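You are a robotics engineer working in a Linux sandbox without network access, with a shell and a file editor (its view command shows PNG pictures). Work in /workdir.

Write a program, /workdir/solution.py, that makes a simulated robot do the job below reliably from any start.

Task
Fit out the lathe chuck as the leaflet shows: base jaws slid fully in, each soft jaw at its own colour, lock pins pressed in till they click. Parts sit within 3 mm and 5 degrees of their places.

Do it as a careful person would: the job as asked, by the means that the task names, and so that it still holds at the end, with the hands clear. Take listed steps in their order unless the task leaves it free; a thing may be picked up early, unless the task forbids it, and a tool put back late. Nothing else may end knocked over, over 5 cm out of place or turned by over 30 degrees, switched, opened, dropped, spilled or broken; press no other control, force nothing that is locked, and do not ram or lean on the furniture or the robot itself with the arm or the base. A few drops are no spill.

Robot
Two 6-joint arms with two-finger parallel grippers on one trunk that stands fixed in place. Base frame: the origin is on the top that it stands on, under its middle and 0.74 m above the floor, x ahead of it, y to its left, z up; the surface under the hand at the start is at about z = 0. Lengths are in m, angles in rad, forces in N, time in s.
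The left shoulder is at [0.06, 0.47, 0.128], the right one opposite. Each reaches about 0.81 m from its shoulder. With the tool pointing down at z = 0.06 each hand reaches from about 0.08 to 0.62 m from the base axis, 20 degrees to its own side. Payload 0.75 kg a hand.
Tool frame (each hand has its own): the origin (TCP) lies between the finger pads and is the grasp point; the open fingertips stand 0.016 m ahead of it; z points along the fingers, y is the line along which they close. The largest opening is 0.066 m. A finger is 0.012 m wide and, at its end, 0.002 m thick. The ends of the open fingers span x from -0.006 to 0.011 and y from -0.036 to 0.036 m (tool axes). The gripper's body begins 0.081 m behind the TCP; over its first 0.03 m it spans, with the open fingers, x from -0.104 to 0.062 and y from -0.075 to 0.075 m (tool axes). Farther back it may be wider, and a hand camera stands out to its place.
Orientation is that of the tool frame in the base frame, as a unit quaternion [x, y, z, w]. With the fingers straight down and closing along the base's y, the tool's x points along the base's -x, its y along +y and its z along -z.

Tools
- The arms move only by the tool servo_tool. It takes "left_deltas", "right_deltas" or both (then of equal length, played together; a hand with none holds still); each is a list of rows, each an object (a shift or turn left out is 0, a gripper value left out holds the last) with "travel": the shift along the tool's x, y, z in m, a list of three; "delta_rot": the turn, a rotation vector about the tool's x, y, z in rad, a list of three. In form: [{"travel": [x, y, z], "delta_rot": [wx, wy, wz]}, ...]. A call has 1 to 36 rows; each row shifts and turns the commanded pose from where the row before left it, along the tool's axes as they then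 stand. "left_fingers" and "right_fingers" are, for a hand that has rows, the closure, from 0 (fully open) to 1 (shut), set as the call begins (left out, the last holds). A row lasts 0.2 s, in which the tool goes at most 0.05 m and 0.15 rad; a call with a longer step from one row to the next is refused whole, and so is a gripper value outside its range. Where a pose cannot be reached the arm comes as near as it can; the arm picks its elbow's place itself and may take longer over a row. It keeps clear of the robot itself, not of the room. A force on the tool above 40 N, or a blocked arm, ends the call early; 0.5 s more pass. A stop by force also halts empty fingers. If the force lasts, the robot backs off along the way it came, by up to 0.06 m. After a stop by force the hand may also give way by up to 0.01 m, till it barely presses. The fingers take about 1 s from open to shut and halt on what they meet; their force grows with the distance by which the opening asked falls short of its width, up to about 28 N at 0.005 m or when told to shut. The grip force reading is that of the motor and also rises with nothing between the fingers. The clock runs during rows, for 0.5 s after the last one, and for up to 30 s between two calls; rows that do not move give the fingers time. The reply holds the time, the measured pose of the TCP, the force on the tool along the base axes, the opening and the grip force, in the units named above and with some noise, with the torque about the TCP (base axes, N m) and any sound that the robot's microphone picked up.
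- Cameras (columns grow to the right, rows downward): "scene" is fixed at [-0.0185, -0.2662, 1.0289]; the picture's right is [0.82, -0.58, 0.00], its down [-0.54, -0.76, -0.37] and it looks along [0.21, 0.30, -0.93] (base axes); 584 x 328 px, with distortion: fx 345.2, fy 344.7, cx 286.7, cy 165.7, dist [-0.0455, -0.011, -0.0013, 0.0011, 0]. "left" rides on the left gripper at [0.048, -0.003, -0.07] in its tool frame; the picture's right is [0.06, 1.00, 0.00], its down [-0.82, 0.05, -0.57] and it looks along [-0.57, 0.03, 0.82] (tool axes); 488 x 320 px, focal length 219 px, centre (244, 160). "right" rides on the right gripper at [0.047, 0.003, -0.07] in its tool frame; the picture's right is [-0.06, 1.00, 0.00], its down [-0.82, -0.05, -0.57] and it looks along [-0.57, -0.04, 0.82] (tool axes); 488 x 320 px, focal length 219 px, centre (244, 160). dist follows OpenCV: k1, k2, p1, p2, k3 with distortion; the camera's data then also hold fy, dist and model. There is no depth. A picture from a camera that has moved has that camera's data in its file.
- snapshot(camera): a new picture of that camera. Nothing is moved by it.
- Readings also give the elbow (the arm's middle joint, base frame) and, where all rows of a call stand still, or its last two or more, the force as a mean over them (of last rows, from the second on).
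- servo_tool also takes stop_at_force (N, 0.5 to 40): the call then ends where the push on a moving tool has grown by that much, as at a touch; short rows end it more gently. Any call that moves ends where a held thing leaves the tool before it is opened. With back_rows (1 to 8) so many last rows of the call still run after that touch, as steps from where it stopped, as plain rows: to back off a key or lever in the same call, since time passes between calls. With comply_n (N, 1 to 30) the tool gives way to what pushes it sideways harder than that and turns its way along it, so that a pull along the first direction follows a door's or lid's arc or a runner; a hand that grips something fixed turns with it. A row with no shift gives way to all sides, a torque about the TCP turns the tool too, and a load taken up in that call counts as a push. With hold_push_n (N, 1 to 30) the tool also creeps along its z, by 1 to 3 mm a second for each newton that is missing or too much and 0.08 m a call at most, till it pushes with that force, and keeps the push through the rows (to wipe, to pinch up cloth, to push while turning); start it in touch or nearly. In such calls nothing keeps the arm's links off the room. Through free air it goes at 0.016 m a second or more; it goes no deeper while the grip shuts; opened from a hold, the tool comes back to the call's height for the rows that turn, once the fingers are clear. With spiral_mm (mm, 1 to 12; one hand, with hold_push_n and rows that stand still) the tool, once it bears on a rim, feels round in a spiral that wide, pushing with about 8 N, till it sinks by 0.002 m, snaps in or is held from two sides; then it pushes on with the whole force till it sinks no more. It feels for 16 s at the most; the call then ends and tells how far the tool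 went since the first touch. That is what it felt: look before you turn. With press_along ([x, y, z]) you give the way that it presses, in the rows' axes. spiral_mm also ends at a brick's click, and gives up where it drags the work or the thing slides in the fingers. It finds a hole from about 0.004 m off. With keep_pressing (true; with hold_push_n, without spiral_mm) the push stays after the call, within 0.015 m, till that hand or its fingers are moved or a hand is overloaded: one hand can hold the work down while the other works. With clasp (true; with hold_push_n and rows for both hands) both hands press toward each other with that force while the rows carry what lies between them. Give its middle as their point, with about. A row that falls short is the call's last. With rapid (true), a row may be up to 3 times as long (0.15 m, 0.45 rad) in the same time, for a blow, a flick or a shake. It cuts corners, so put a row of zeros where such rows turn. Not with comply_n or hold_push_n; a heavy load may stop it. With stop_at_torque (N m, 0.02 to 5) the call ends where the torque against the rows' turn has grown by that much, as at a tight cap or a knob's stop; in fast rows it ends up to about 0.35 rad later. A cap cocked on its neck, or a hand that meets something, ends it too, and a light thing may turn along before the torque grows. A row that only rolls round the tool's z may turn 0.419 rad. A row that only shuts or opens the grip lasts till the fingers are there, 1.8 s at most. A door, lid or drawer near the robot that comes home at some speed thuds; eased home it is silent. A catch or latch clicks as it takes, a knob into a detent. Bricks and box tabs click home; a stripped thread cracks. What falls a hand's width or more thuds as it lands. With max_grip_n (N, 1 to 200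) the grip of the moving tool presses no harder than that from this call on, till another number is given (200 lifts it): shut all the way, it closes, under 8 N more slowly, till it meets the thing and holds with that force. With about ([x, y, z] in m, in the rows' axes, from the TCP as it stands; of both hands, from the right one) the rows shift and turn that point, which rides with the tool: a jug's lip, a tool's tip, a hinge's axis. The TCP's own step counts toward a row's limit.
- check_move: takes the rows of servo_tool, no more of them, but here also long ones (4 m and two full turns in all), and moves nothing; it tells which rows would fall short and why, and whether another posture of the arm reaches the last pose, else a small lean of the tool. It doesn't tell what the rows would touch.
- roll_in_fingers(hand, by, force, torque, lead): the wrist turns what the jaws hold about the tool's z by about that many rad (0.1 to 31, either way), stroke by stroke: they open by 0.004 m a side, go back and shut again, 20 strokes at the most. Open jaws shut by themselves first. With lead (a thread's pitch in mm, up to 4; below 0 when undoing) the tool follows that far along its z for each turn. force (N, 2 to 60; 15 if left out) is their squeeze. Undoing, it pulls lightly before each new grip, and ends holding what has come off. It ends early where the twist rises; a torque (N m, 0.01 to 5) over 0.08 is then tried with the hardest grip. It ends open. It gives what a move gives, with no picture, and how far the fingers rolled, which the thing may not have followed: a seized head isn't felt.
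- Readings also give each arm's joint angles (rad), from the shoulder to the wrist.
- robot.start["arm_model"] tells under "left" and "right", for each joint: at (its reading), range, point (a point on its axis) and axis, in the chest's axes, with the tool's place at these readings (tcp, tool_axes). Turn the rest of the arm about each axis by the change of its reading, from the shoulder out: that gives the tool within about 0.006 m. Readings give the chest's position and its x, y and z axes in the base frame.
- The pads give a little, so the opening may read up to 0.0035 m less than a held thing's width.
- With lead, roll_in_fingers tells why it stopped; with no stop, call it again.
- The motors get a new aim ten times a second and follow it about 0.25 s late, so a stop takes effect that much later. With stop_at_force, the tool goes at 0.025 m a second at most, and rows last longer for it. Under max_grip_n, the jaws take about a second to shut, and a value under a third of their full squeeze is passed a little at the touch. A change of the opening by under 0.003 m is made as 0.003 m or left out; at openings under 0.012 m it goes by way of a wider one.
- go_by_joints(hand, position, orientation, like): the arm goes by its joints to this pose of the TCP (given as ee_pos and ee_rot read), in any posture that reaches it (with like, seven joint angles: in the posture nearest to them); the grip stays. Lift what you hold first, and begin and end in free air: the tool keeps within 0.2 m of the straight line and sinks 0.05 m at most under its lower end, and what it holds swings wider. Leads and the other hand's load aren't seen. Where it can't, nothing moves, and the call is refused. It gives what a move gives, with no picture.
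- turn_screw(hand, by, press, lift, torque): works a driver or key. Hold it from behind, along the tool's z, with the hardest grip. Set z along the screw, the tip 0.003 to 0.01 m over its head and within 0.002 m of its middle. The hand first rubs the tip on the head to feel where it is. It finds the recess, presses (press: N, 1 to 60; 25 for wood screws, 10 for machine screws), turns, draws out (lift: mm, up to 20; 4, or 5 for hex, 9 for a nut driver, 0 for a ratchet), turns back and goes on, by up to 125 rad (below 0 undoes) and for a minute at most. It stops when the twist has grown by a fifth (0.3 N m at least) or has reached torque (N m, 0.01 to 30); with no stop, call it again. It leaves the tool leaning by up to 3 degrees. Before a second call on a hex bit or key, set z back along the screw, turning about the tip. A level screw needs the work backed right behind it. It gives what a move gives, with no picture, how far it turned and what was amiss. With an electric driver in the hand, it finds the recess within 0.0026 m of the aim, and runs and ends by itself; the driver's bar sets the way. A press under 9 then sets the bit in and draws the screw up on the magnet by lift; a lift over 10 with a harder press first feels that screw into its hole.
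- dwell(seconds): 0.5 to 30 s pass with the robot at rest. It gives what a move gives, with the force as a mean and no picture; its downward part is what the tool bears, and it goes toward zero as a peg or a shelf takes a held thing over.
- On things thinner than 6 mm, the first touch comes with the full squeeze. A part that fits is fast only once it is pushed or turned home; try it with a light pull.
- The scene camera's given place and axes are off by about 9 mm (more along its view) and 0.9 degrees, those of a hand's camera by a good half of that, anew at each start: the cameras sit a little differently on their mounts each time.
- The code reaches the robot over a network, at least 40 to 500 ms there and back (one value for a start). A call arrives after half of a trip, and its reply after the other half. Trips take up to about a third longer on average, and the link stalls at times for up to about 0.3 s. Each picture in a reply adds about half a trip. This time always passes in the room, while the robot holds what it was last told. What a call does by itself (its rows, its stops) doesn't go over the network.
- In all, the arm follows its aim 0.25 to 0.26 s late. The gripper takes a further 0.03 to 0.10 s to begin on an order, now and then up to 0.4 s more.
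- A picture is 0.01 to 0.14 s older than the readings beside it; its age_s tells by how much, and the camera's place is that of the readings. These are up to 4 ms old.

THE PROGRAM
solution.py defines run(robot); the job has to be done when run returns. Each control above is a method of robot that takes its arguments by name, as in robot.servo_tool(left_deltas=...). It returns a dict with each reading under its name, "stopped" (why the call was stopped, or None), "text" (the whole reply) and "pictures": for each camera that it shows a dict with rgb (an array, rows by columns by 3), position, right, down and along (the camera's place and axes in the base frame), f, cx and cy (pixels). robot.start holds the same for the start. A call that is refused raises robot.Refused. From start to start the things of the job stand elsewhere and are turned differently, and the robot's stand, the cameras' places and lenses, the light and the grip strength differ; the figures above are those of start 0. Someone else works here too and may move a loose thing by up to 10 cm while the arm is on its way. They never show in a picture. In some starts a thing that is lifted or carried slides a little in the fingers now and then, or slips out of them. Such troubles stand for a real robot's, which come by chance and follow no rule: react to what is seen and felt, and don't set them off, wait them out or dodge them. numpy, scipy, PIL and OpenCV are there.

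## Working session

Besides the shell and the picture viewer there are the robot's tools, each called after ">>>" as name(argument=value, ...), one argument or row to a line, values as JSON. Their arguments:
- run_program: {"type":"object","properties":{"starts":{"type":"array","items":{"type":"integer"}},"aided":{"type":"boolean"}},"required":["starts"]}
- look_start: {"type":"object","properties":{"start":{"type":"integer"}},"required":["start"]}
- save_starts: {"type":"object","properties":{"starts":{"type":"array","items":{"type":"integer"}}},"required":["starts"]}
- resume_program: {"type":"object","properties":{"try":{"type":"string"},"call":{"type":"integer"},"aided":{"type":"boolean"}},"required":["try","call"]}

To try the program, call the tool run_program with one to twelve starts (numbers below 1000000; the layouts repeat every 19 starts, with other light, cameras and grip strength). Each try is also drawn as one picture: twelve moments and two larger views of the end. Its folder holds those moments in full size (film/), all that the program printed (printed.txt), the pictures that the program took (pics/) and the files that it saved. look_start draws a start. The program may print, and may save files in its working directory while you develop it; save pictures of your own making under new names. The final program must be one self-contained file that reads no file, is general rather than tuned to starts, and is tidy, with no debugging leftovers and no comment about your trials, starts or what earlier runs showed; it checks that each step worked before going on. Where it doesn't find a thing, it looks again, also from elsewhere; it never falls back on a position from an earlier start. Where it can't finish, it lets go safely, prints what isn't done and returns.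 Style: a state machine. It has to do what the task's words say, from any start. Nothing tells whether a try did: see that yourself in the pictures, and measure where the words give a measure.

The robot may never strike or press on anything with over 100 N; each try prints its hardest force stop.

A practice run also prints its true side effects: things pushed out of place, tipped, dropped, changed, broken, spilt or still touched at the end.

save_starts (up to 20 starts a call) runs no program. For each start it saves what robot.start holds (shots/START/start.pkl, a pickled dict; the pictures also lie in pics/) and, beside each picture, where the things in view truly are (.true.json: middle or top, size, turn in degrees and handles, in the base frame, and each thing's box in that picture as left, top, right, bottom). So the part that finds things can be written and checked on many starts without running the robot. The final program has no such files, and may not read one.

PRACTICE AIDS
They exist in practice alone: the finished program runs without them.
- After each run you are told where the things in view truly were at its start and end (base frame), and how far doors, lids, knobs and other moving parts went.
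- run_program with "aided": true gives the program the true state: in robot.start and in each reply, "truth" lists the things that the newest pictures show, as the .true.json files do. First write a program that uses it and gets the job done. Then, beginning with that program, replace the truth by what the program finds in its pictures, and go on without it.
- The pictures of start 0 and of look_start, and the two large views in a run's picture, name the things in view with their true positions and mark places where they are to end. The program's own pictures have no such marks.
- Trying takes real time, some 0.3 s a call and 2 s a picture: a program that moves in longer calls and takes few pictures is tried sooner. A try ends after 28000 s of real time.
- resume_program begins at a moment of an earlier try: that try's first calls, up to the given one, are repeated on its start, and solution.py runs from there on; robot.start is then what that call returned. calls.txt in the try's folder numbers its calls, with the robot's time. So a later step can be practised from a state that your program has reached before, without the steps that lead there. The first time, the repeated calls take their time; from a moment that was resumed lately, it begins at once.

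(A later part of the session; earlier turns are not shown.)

View /workdir/view/m0.png

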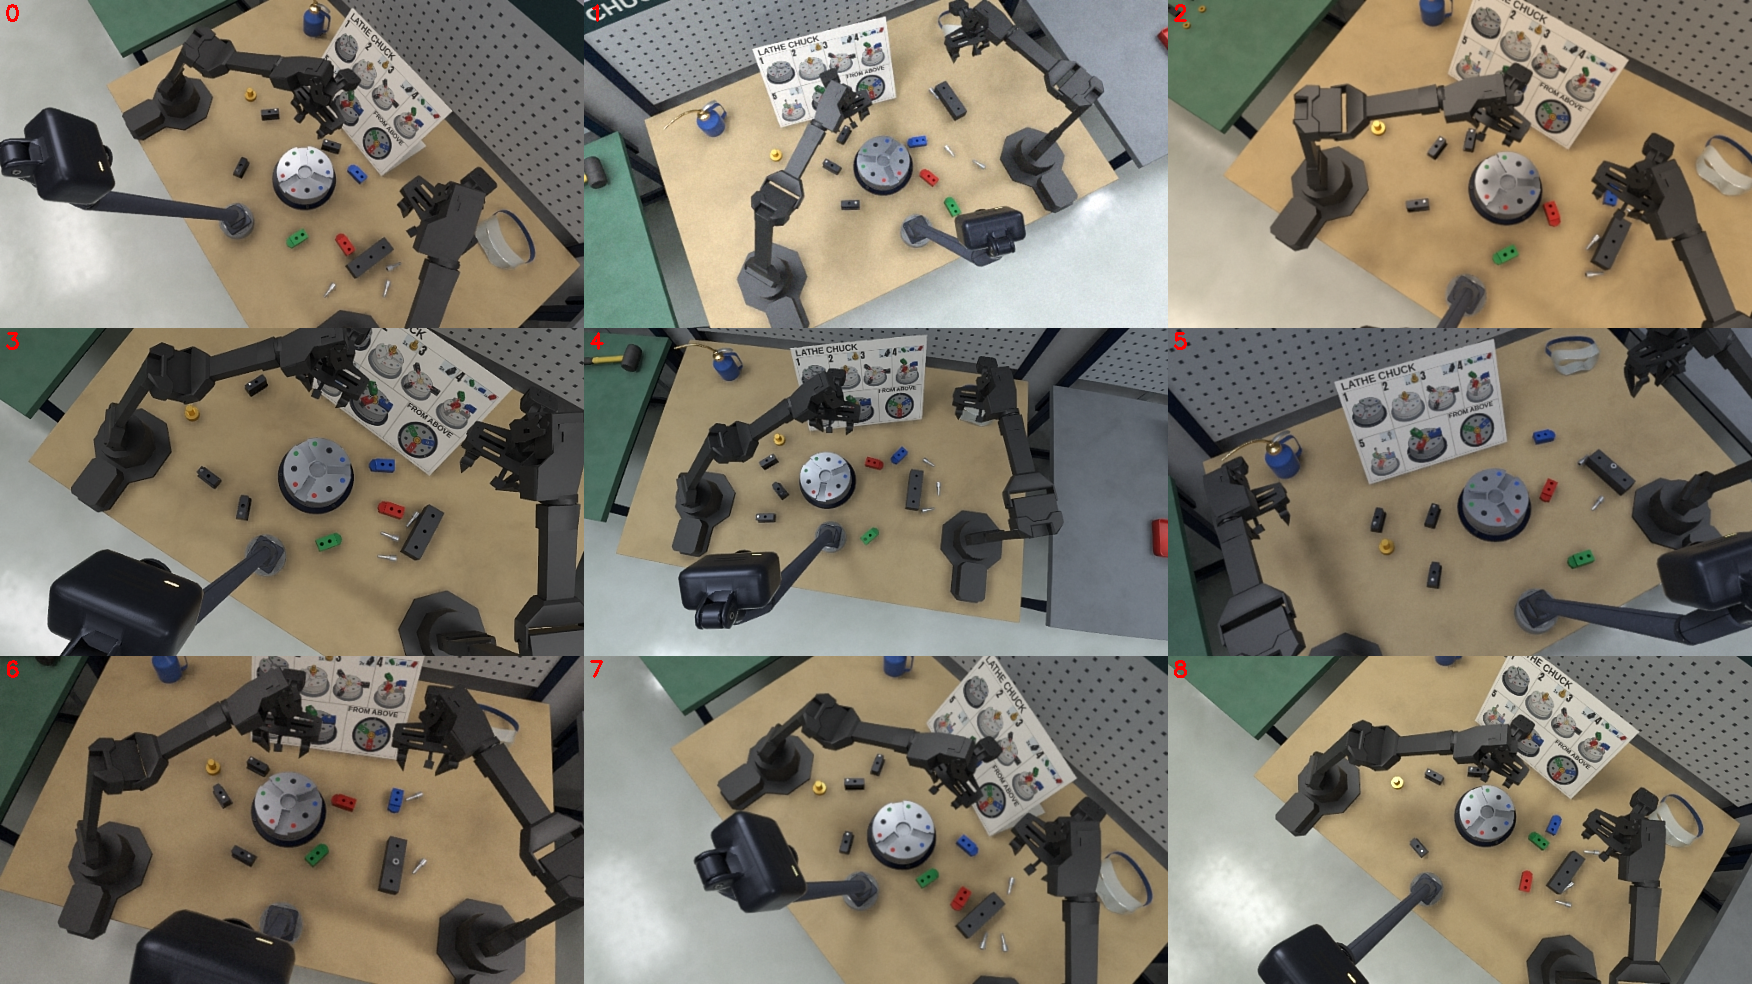

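View /workdir/view/m1.png

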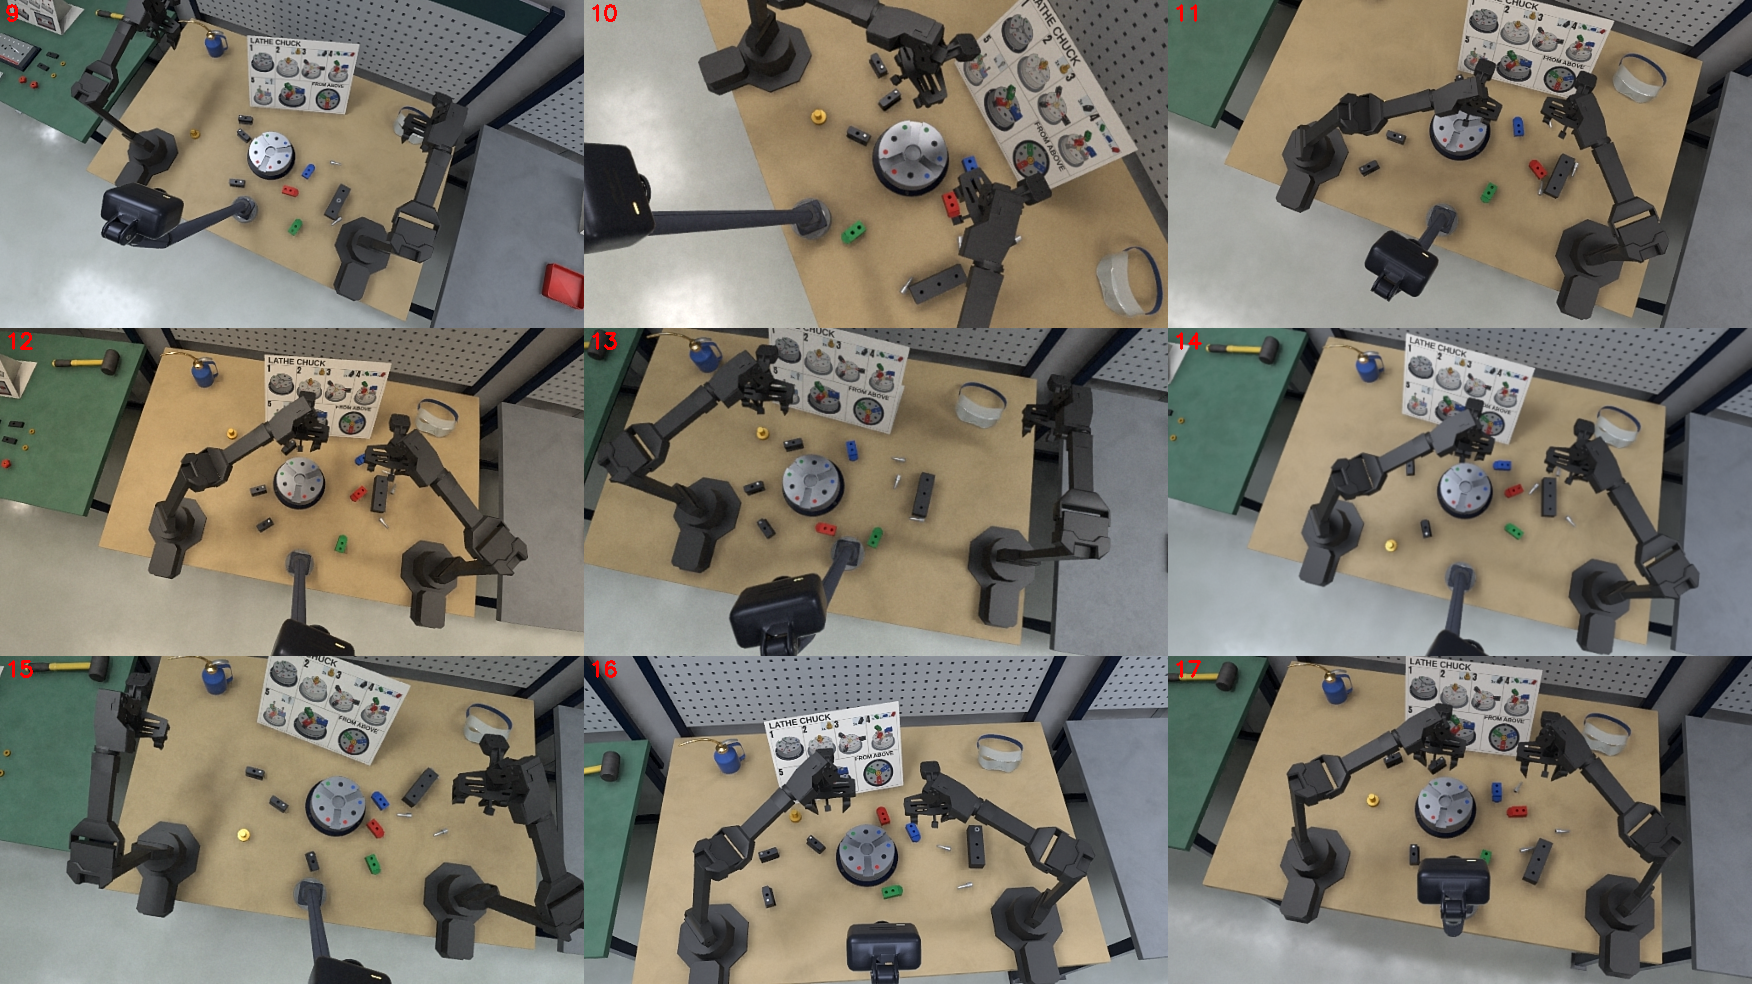

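```bash
cd /workdir; cat > dev/mont2.py <<'E'
import pickle, numpy as np, cv2, json
ims=[]
for s in range(19):
    d=pickle.load(open(f'shots/{s}/start.pkl','rb'))
    p=d['pictures']['left']
    im=p['rgb'][::-1,::-1,::-1].copy()
    cv2.putText(im,str(s),(5,20),0,0.7,(0,0,255),2)
    ims.append(im)
a=ims[:12]
cv2.imwrite(f'view/m0.png',np.vstack([np.hstack(a[i*4:i*4+4]) for i in range(3)]))
E
python3 dev/mont2.py
```

```text
(no output)
```

View /workdir/view/m0.png

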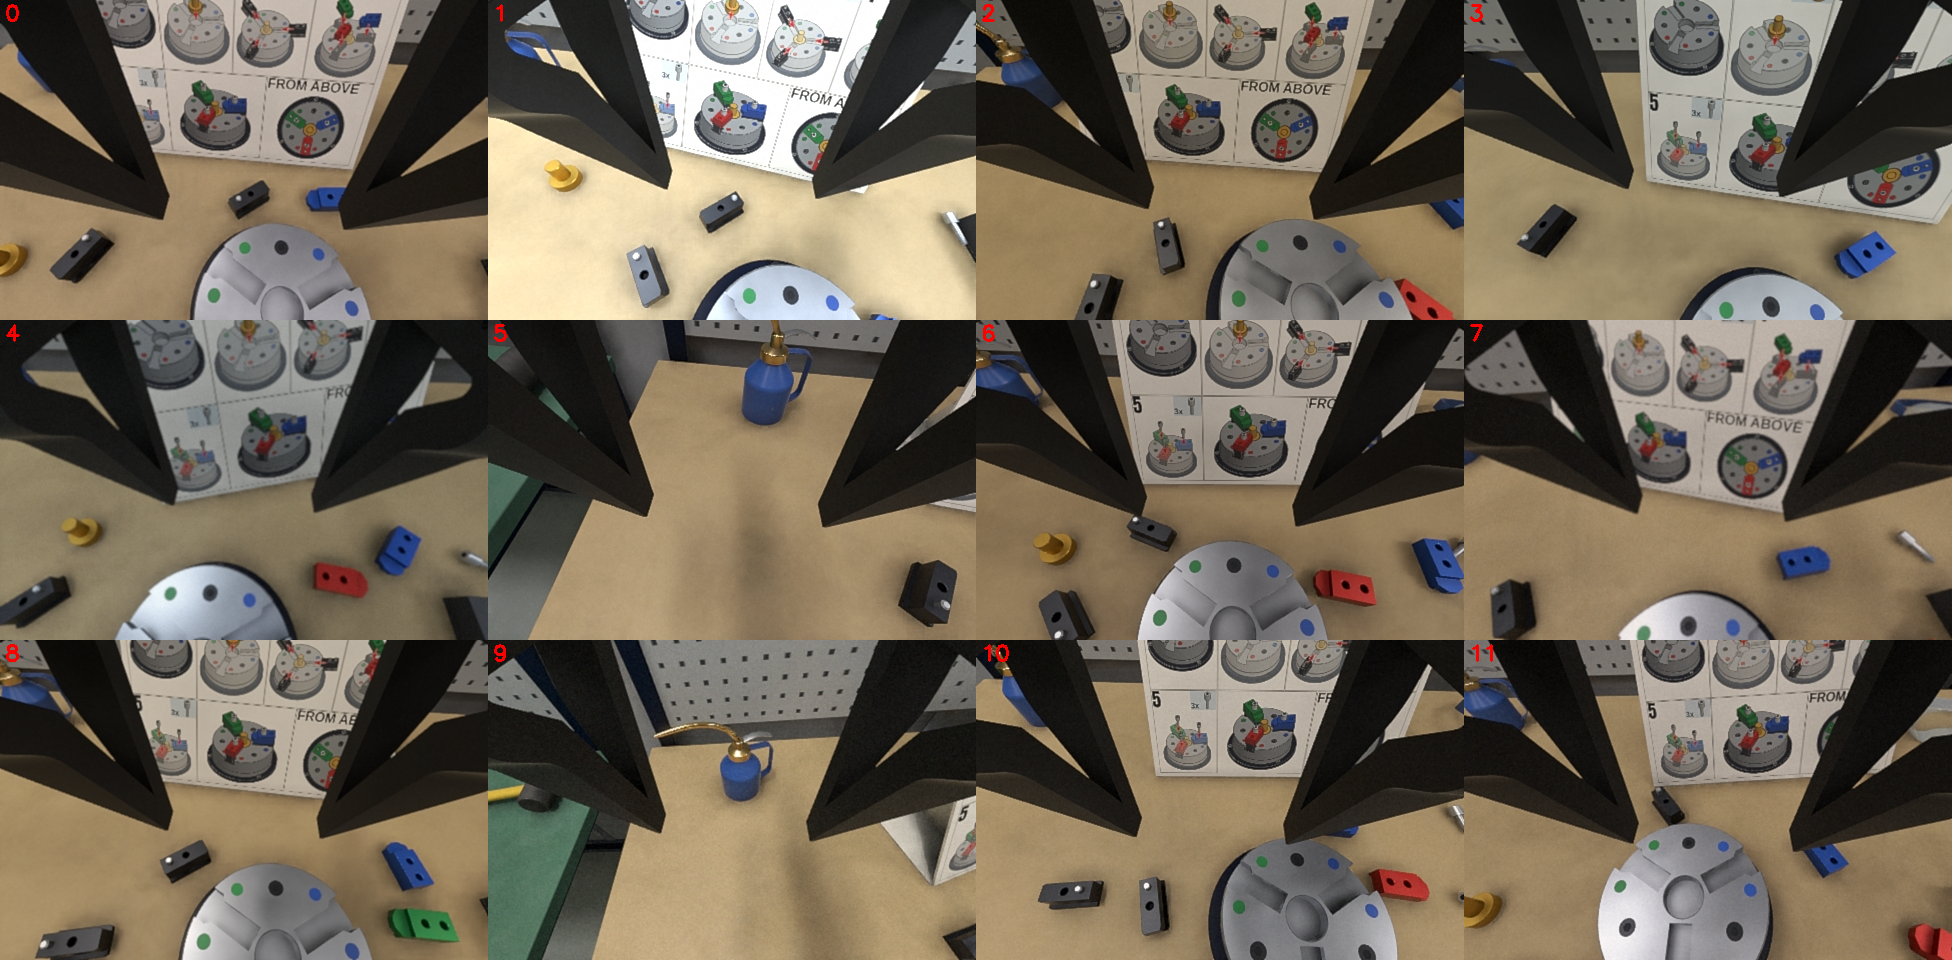

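```bash
cd /workdir; cat > dev/base0.py <<'E'
import numpy as np, cv2, pickle, time, os
from scipy.spatial.transform import Rotation as Rot
np.set_printoptions(precision=4, suppress=True, linewidth=160)
def rz(a): return Rot.from_rotvec([0,0,a]).as_matrix()
def ry(a): return Rot.from_rotvec([0,a,0]).as_matrix()
def rx(a): return Rot.from_rotvec([a,0,0]).as_matrix()
DOWN=np.diag([-1.,1,-1])
D=np.pi/180
class Arm:
    def __init__(s,robot,hand):
        s.r=robot; s.h=hand; s.take(robot.start); s.cp=s.p.copy(); s.cR=s.R.copy()
    def take(s,rep):
        s.rep=rep; s.p=np.array(rep[s.h+'_ee_pos']); s.R=Rot.from_quat(rep[s.h+'_ee_rot']).as_matrix()
    def rows(s,p,R,step=0.03,rstep=0.12,n=None):
        d=np.asarray(p)-s.cp; w=Rot.from_matrix(s.cR.T@R).as_rotvec()
        n=n or int(max(1,np.ceil(np.linalg.norm(d)/step),np.ceil(np.linalg.norm(w)/rstep)))
        out=[];Rc=s.cR
        for i in range(n):
            out.append({'travel':(Rc.T@d/n).tolist(),'delta_rot':(w/n).tolist()})
            Rc=Rc@Rot.from_rotvec(w/n).as_matrix()
        return out
    def go(s,p,R=None,fingers=None,step=0.03,rstep=0.12,n=None,quiet=False,**kw):
        R=s.cR if R is None else R
        rows=s.rows(p,R,step,rstep,n)
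        while rows:
            a={s.h+'_deltas':rows[:36]}; rows=rows[36:]
            if fingers is not None: a[s.h+'_fingers']=fingers
            rep=s.r.servo_tool(**a,**kw)
        s.take(rep); s.cp=np.array(p,float); s.cR=R
        if not quiet: print('go',s.h,'t',rep['clock'],'cmd',s.cp,'err',(s.p-s.cp)*1000,'rot',Rot.from_matrix(s.R@s.cR.T).as_rotvec()/D,'F',rep[s.h+'_ft_force'],'w',rep[s.h+'_gripper_width'],rep['stopped'],list(rep.get('pictures',{})))
        return rep
    def snap(s):
        rep=s.r.snapshot(camera=s.h); return rep
E
cat > dev/e1.py <<'E'
def run(robot):
    L=Arm(robot,'left'); Rr=Arm(robot,'right')
    print(os.getcwd(), os.listdir('.'))
    rep=L.go(L.cp); print(rep['text']); print(rep.keys())
    L.go(L.cp); L.go(L.cp)
    # leaflet
    c=np.array([0.552,0.076,0.133]); 
    R=ry(-35*D)@DOWN
    print(R[:,2])
    n=np.array([-0.94,0,0.34])
    cam=np.array([0.048,-0.003,-0.07])
    f0=np.array([0.503,0.076,0.133])
    up=np.array([0.34,0,0.94])
    rep=L.go(f0+n*0.25-R@cam,R); rep=L.snap(); print(rep['text']); print(rep.keys())
    for u,ys in ((0.05,(0.155,0.052,-0.052,-0.155)),(-0.055,(-0.13,0.0,0.15))):
        for y in ys:
            L.go(f0+up*u+np.array([0,y,0])+n*0.135-R@cam,R); L.snap()
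    L.go([0.25,0.1,0.25],DOWN)
    robot.snapshot(camera='scene')
E
cat dev/base0.py dev/e1.py > solution.py
```

```text
(no output)
```

>>> run_program(
  starts=[0],
)

```text
start 0: the program ran to its end; ended at 24 s after 21 calls; force stops 0; side effects: none; picture: runs/003_start0/film.png
truly, at the start (base frame, m): brass work stop middle [0.271, 0.352, 0.022], turned -129.0 degrees; base jaw middle [0.102, 0.142, 0.02], turned -148.0 degrees; red soft jaw middle [0.222, -0.232, 0.012], turned -92.0 degrees; base jaw middle [0.285, 0.251, 0.02], turned -29.0 degrees; blue soft jaw middle [0.39, -0.081, 0.012], turned -85.0 degrees; base jaw middle [0.381, 0.039, 0.02], turned 127.0 degrees; green soft jaw middle [0.115, -0.141, 0.012], turned -3.0 degrees; lock pin middle [0.108, -0.31, 0.007], turned -164.0 degrees; lock pin middle [0.242, -0.399, 0.007], turned 159.0 degrees; lock pin middle [0.301, -0.365, 0.007], turned -71.0 degrees; leaflet middle [0.552, 0.076, 0.133], turned -91.0 degrees; black pin stand middle [0.255, -0.305, 0.02], turned -90.0 degrees
truly, at the end (base frame, m): brass work stop middle [0.271, 0.352, 0.022], turned -129.0 degrees; base jaw middle [0.102, 0.142, 0.02], turned -148.0 degrees; red soft jaw middle [0.222, -0.232, 0.012], turned -92.0 degrees; base jaw middle [0.285, 0.251, 0.02], turned -29.0 degrees; blue soft jaw middle [0.39, -0.081, 0.012], turned -85.0 degrees; base jaw middle [0.381, 0.039, 0.02], turned 127.0 degrees; green soft jaw middle [0.115, -0.141, 0.012], turned -3.0 degrees; lock pin middle [0.108, -0.31, 0.007], turned -164.0 degrees; lock pin middle [0.242, -0.399, 0.007], turned 159.0 degrees; lock pin middle [0.301, -0.365, 0.007], turned -71.0 degrees; black pin stand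 middle [0.255, -0.305, 0.02], turned -90.0 degrees; leaflet middle [0.552, 0.076, 0.133], turned -91.0 degrees
ght_ee_rot: [-0.001, 1.0, -0.003, -0.004]
right_ft_force: [1.1, 1.1, 2.1]
right_mean force: [0.75, 0.73, 1.05]
right_ft_torque: [-0.03, 0.06, 0.03]
right_gripper_width: 0.0661
right_gripper_force: 0.0
right_joint angles: [0.63, -0.175, 0.0, 1.356, 0.002, 1.97, 0.628]
right_elbow: [0.0651, -0.4661, 0.4341]
left joints allow a turn about the tool's z of: [4.014, -1.92]
chest position: [0.0001, -0.0001, 0.1279]
chest axes: [[1.0, 0.0, 0.0], [0.0, 1.0, 0.0], [0.0, 0.0, 1.0]]
dict_keys(['stopped', 'text', 'clock', 'left_ee_pos', 'left_ee_rot', 'left_ft_force', 'left_mean force', 'left_ft_torque', 'left_gripper_width', 'left_gripper_force', 'left_joint angles', 'left_elbow', 'right_ee_pos', 'right_ee_rot', 'right_ft_force', 'right_mean force', 'right_ft_torque', 'right_gripper_width', 'right_gripper_force', 'right_joint angles', 'right_elbow', "left joints allow a turn about the tool's z of", 'chest position', 'chest axes', 'pictures'])
go left t 1.9 cmd [0.2857 0.039  0.2602] err [-0.1  0.2  0.2] rot [0. 0. 0.] F [-1.5, 3.5, -2.5] w 0.0661 None []
go left t 2.9 cmd [0.2857 0.039  0.2602] err [-0.1  0.2  0.3] rot [-0.0005  0.0009 -0.1146] F [-1.6, 3.3, -1.6] w 0.0661 None []
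[ 0.5736  0.     -0.8192]
go left t 4.9 cmd [0.3475 0.079  0.1882] err [ 0.5304 -2.4    -6.291 ] rot [0.5808 0.8114 0.063 ] F [1.2, -3.9, 0.9] w 0.0661 None []
taken
dict_keys(['stopped', 'text', 'taken', 'pictures'])
go left t 7.6 cmd [0.4726 0.234  0.1961] err [ 0.4304 -2.     -5.491 ] rot [0.0749 1.0305 0.1438] F [2.5, -1.9, -0.1] w 0.0661 None []
go left t 9.7 cmd [0.4726 0.131  0.1961] err [-3.0696 -1.     -0.891 ] rot [-0.3338  0.5586 -0.4658] F [-2.0, 2.1, -1.3] w 0.0661 None []
go left t 11.8 cmd [0.4726 0.027  0.1961] err [-2.5696 -2.     -0.291 ] rot [-0.2934  0.4492 -0.2126] F [-3.2, 4.6, -1.5] w 0.0661 None []
go left t 13.5 cmd [ 0.4726 -0.076   0.1961] err [-2.3696 71.1     1.009 ] rot [-0.3684  0.3056 -0.3566] F [-1.5, 2.2, 0.0] w 0.0661 None []
go left t 15.8 cmd [ 0.4369 -0.051   0.0974] err [ -3.6696  72.2    -11.491 ] rot [0.8335 1.064  0.0226] F [2.9, -5.2, -0.6] w 0.0661 None []
go left t 18.0 cmd [0.4369 0.079  0.0974] err [-0.8696 73.6    -4.991 ] rot [0.0404 0.9209 0.2531] F [1.6, -3.0, -0.2] w 0.0661 None []
go left t 20.4 cmd [0.4369 0.229  0.0974] err [-0.7696 72.4    -5.491 ] rot [-0.3623  0.8114  0.0059] F [2.2, -2.1, -1.6] w 0.0661 None []
go left t 23.7 cmd [0.25 0.1  0.25] err [-3.2 79.4  1.1] rot [-0.3438 -0.3438 -0.2292] F [-1.2, 1.9, -2.0] w 0.0661 None []
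```

```bash
cd /workdir; ls -R runs/003_start0; cat runs/003_start0/calls.txt | cut -c1-250; head -40 runs/003_start0/printed.txt
```

```text
runs/003_start0:
calls.txt
film
film.png
pics
printed.txt
solution.py

runs/003_start0/film:
00_0s.png
01_5s.png
02_5s.png
03_12s.png
04_12s.png
05_18s.png
06_18s.png
07_24s.png
08_24s.png
09_24s.png
10_24s.png
11_24s.png

runs/003_start0/pics:
000_left.json
000_left.png
000_right.json
000_right.png
000_scene.json
000_scene.png
005_left.json
005_left.png
008_left.json
008_left.png
010_left.json
010_left.png
013_left.json
013_left.png
015_left.json
015_left.png
017_left.json
017_left.png
020_left.json
020_left.png
022_left.json
022_left.png
025_scene.json
025_scene.png
1 0.9 s servo_tool
2 1.9 s servo_tool
3 2.9 s servo_tool
4 4.9 s servo_tool
5 5.2 s snapshot
6 7.6 s servo_tool
7 7.9 s snapshot
8 9.7 s servo_tool
9 10.0 s snapshot
10 11.8 s servo_tool
11 12.1 s snapshot
12 13.5 s servo_tool
13 13.8 s snapshot
14 15.8 s servo_tool
15 16.1 s snapshot
16 18.0 s servo_tool
17 18.3 s snapshot
18 20.4 s servo_tool
19 20.7 s snapshot
20 23.7 s servo_tool
21 24.0 s snapshot
/workdir/runs/003_start0 ['.link', 'solution.py', 'printed.txt', 'pics']
go left t 0.9 cmd [0.2857 0.039  0.2602] err [-0.1  0.2  0.1] rot [0.0002 0.1146 0.0009] F [-2.3, 3.0, -0.4] w 0.0661 None []
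clock: 0.9
left_ee_pos: [0.2856, 0.0392, 0.2603]
left_ee_rot: [0.002, 1.0, 0.008, -0.005]
left_ft_force: [-2.3, 3.0, -0.4]
left_mean force: [-1.94, 3.15, -2.39]
left_ft_torque: [-0.13, -0.07, 0.0]
left_gripper_width: 0.0661
left_gripper_force: 0.2
left_joint angles: [1.087, 0.565, 0.0, 0.628, 0.002, 1.967, 1.084]
left_elbow: [0.158, 0.283, 0.3489]
right_ee_pos: [0.288, -0.3038, 0.3479]
right_ee_rot: [-0.001, 1.0, -0.003, -0.004]
right_ft_force: [1.1, 1.1, 2.1]
right_mean force: [0.75, 0.73, 1.05]
right_ft_torque: [-0.03, 0.06, 0.03]
right_gripper_width: 0.0661
right_gripper_force: 0.0
right_joint angles: [0.63, -0.175, 0.0, 1.356, 0.002, 1.97, 0.628]
right_elbow: [0.0651, -0.4661, 0.4341]
left joints allow a turn about the tool's z of: [4.014, -1.92]
chest position: [0.0001, -0.0001, 0.1279]
chest axes: [[1.0, 0.0, 0.0], [0.0, 1.0, 0.0], [0.0, 0.0, 1.0]]
dict_keys(['stopped', 'text', 'clock', 'left_ee_pos', 'left_ee_rot', 'left_ft_force', 'left_mean force', 'left_ft_torque', 'left_gripper_width', 'left_gripper_force', 'left_joint angles', 'left_elbow', 'right_ee_pos', 'right_ee_rot', 'right_ft_force', 'right_mean force', 'right_ft_torque', 'right_gripper_width', 'right_gripper_force', 'right_joint angles', 'right_elbow', "left joints allow a turn about the tool's z of", 'chest position', 'chest axes', 'pictures'])
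go left t 1.9 cmd [0.2857 0.039  0.2602] err [-0.1  0.2  0.2] rot [0. 0. 0.] F [-1.5, 3.5, -2.5] w 0.0661 None []
go left t 2.9 cmd [0.2857 0.039  0.2602] err [-0.1  0.2  0.3] rot [-0.0005  0.0009 -0.1146] F [-1.6, 3.3, -1.6] w 0.0661 None []
[ 0.5736  0.     -0.8192]
go left t 4.9 cmd [0.3475 0.079  0.1882] err [ 0.5304 -2.4    -6.291 ] rot [0.5808 0.8114 0.063 ] F [1.2, -3.9, 0.9] w 0.0661 None []
taken
dict_keys(['stopped', 'text', 'taken', 'pictures'])
go left t 7.6 cmd [0.4726 0.234  0.1961] err [ 0.4304 -2.     -5.491 ] rot [0.0749 1.0305 0.1438] F [2.5, -1.9, -0.1] w 0.0661 None []
go left t 9.7 cmd [0.4726 0.131  0.1961] err [-3.0696 -1.     -0.891 ] rot [-0.3338  0.5586 -0.4658] F [-2.0, 2.1, -1.3] w 0.0661 None []
go left t 11.8 cmd [0.4726 0.027  0.1961] err [-2.5696 -2.     -0.291 ] rot [-0.2934  0.4492 -0.2126] F [-3.2, 4.6, -1.5] w 0.0661 None []
go left t 13.5 cmd [ 0.4726 -0.076   0.1961] err [-2.3696 71.1     1.009 ] rot [-0.3684  0.3056 -0.3566] F [-1.5, 2.2, 0.0] w 0.0661 None []
go left t 15.8 cmd [ 0.4369 -0.051   0.0974] err [ -3.6696  72.2    -11.491 ] rot [0.8335 1.064  0.0226] F [2.9, -5.2, -0.6] w 0.0661 None []
go left t 18.0 cmd [0.4369 0.079  0.0974] err [-0.8696 73.6    -4.991 ] rot [0.0404 0.9209 0.2531] F [1.6, -3.0, -0.2] w 0.0661 None []
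go left t 20.4 cmd [0.4369 0.229  0.0974] err [-0.7696 72.4    -5.491 ] rot [-0.3623  0.8114  0.0059] F [2.2, -2.1, -1.6] w 0.0661 None []
go left t 23.7 cmd [0.25 0.1  0.25] err [-3.2 79.4  1.1] rot [-0.3438 -0.3438 -0.2292] F [-1.2, 1.9, -2.0] w 0.0661 None []
```

View /workdir/runs/003_start0/film.png

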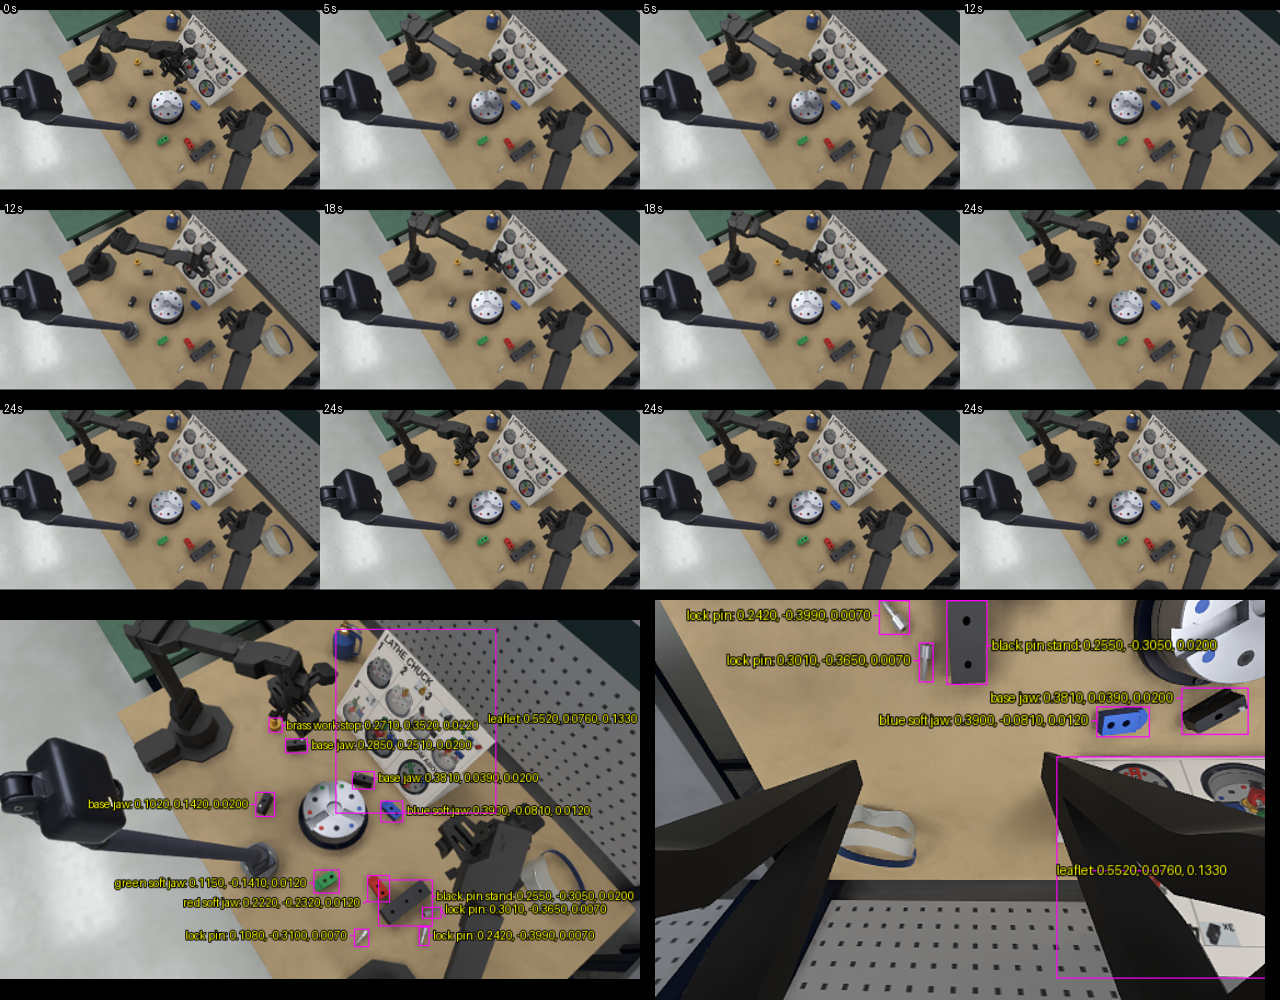

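```bash
cd /workdir; cat > dev/mont.py <<'E'
import sys, cv2, numpy as np
# usage: mont.py out cols scale files...   (hand pictures are turned upright)
out,cols,sc=sys.argv[1],int(sys.argv[2]),float(sys.argv[3])
ims=[]
for f in sys.argv[4:]:
    im=cv2.imread(f)
    if 'scene' not in f and 'film' not in f and ('left' in f or 'right' in f): im=im[::-1,::-1].copy()
    im=cv2.resize(im,None,fx=sc,fy=sc,interpolation=cv2.INTER_CUBIC)
    cv2.putText(im,f.split('/')[-1][:-4],(5,20),0,0.6,(0,0,255),2)
    ims.append(im)
h=max(i.shape[0] for i in ims); w=max(i.shape[1] for i in ims)
ims=[cv2.copyMakeBorder(i,0,h-i.shape[0],0,w-i.shape[1],cv2.BORDER_CONSTANT) for i in ims]
while len(ims)%cols: ims.append(np.zeros_like(ims[0]))
cv2.imwrite(out,np.vstack([np.hstack(ims[i:i+cols]) for i in range(0,len(ims),cols)]))
E
P=runs/003_start0/pics; python3 dev/mont.py view/a.png 2 2 $P/008_left.png $P/010_left.png $P/013_left.png $P/015_left.png; python3 dev/mont.py view/b.png 2 2 $P/017_left.png $P/020_left.png $P/022_left.png $P/005_left.png
```

```text
(no output)
```

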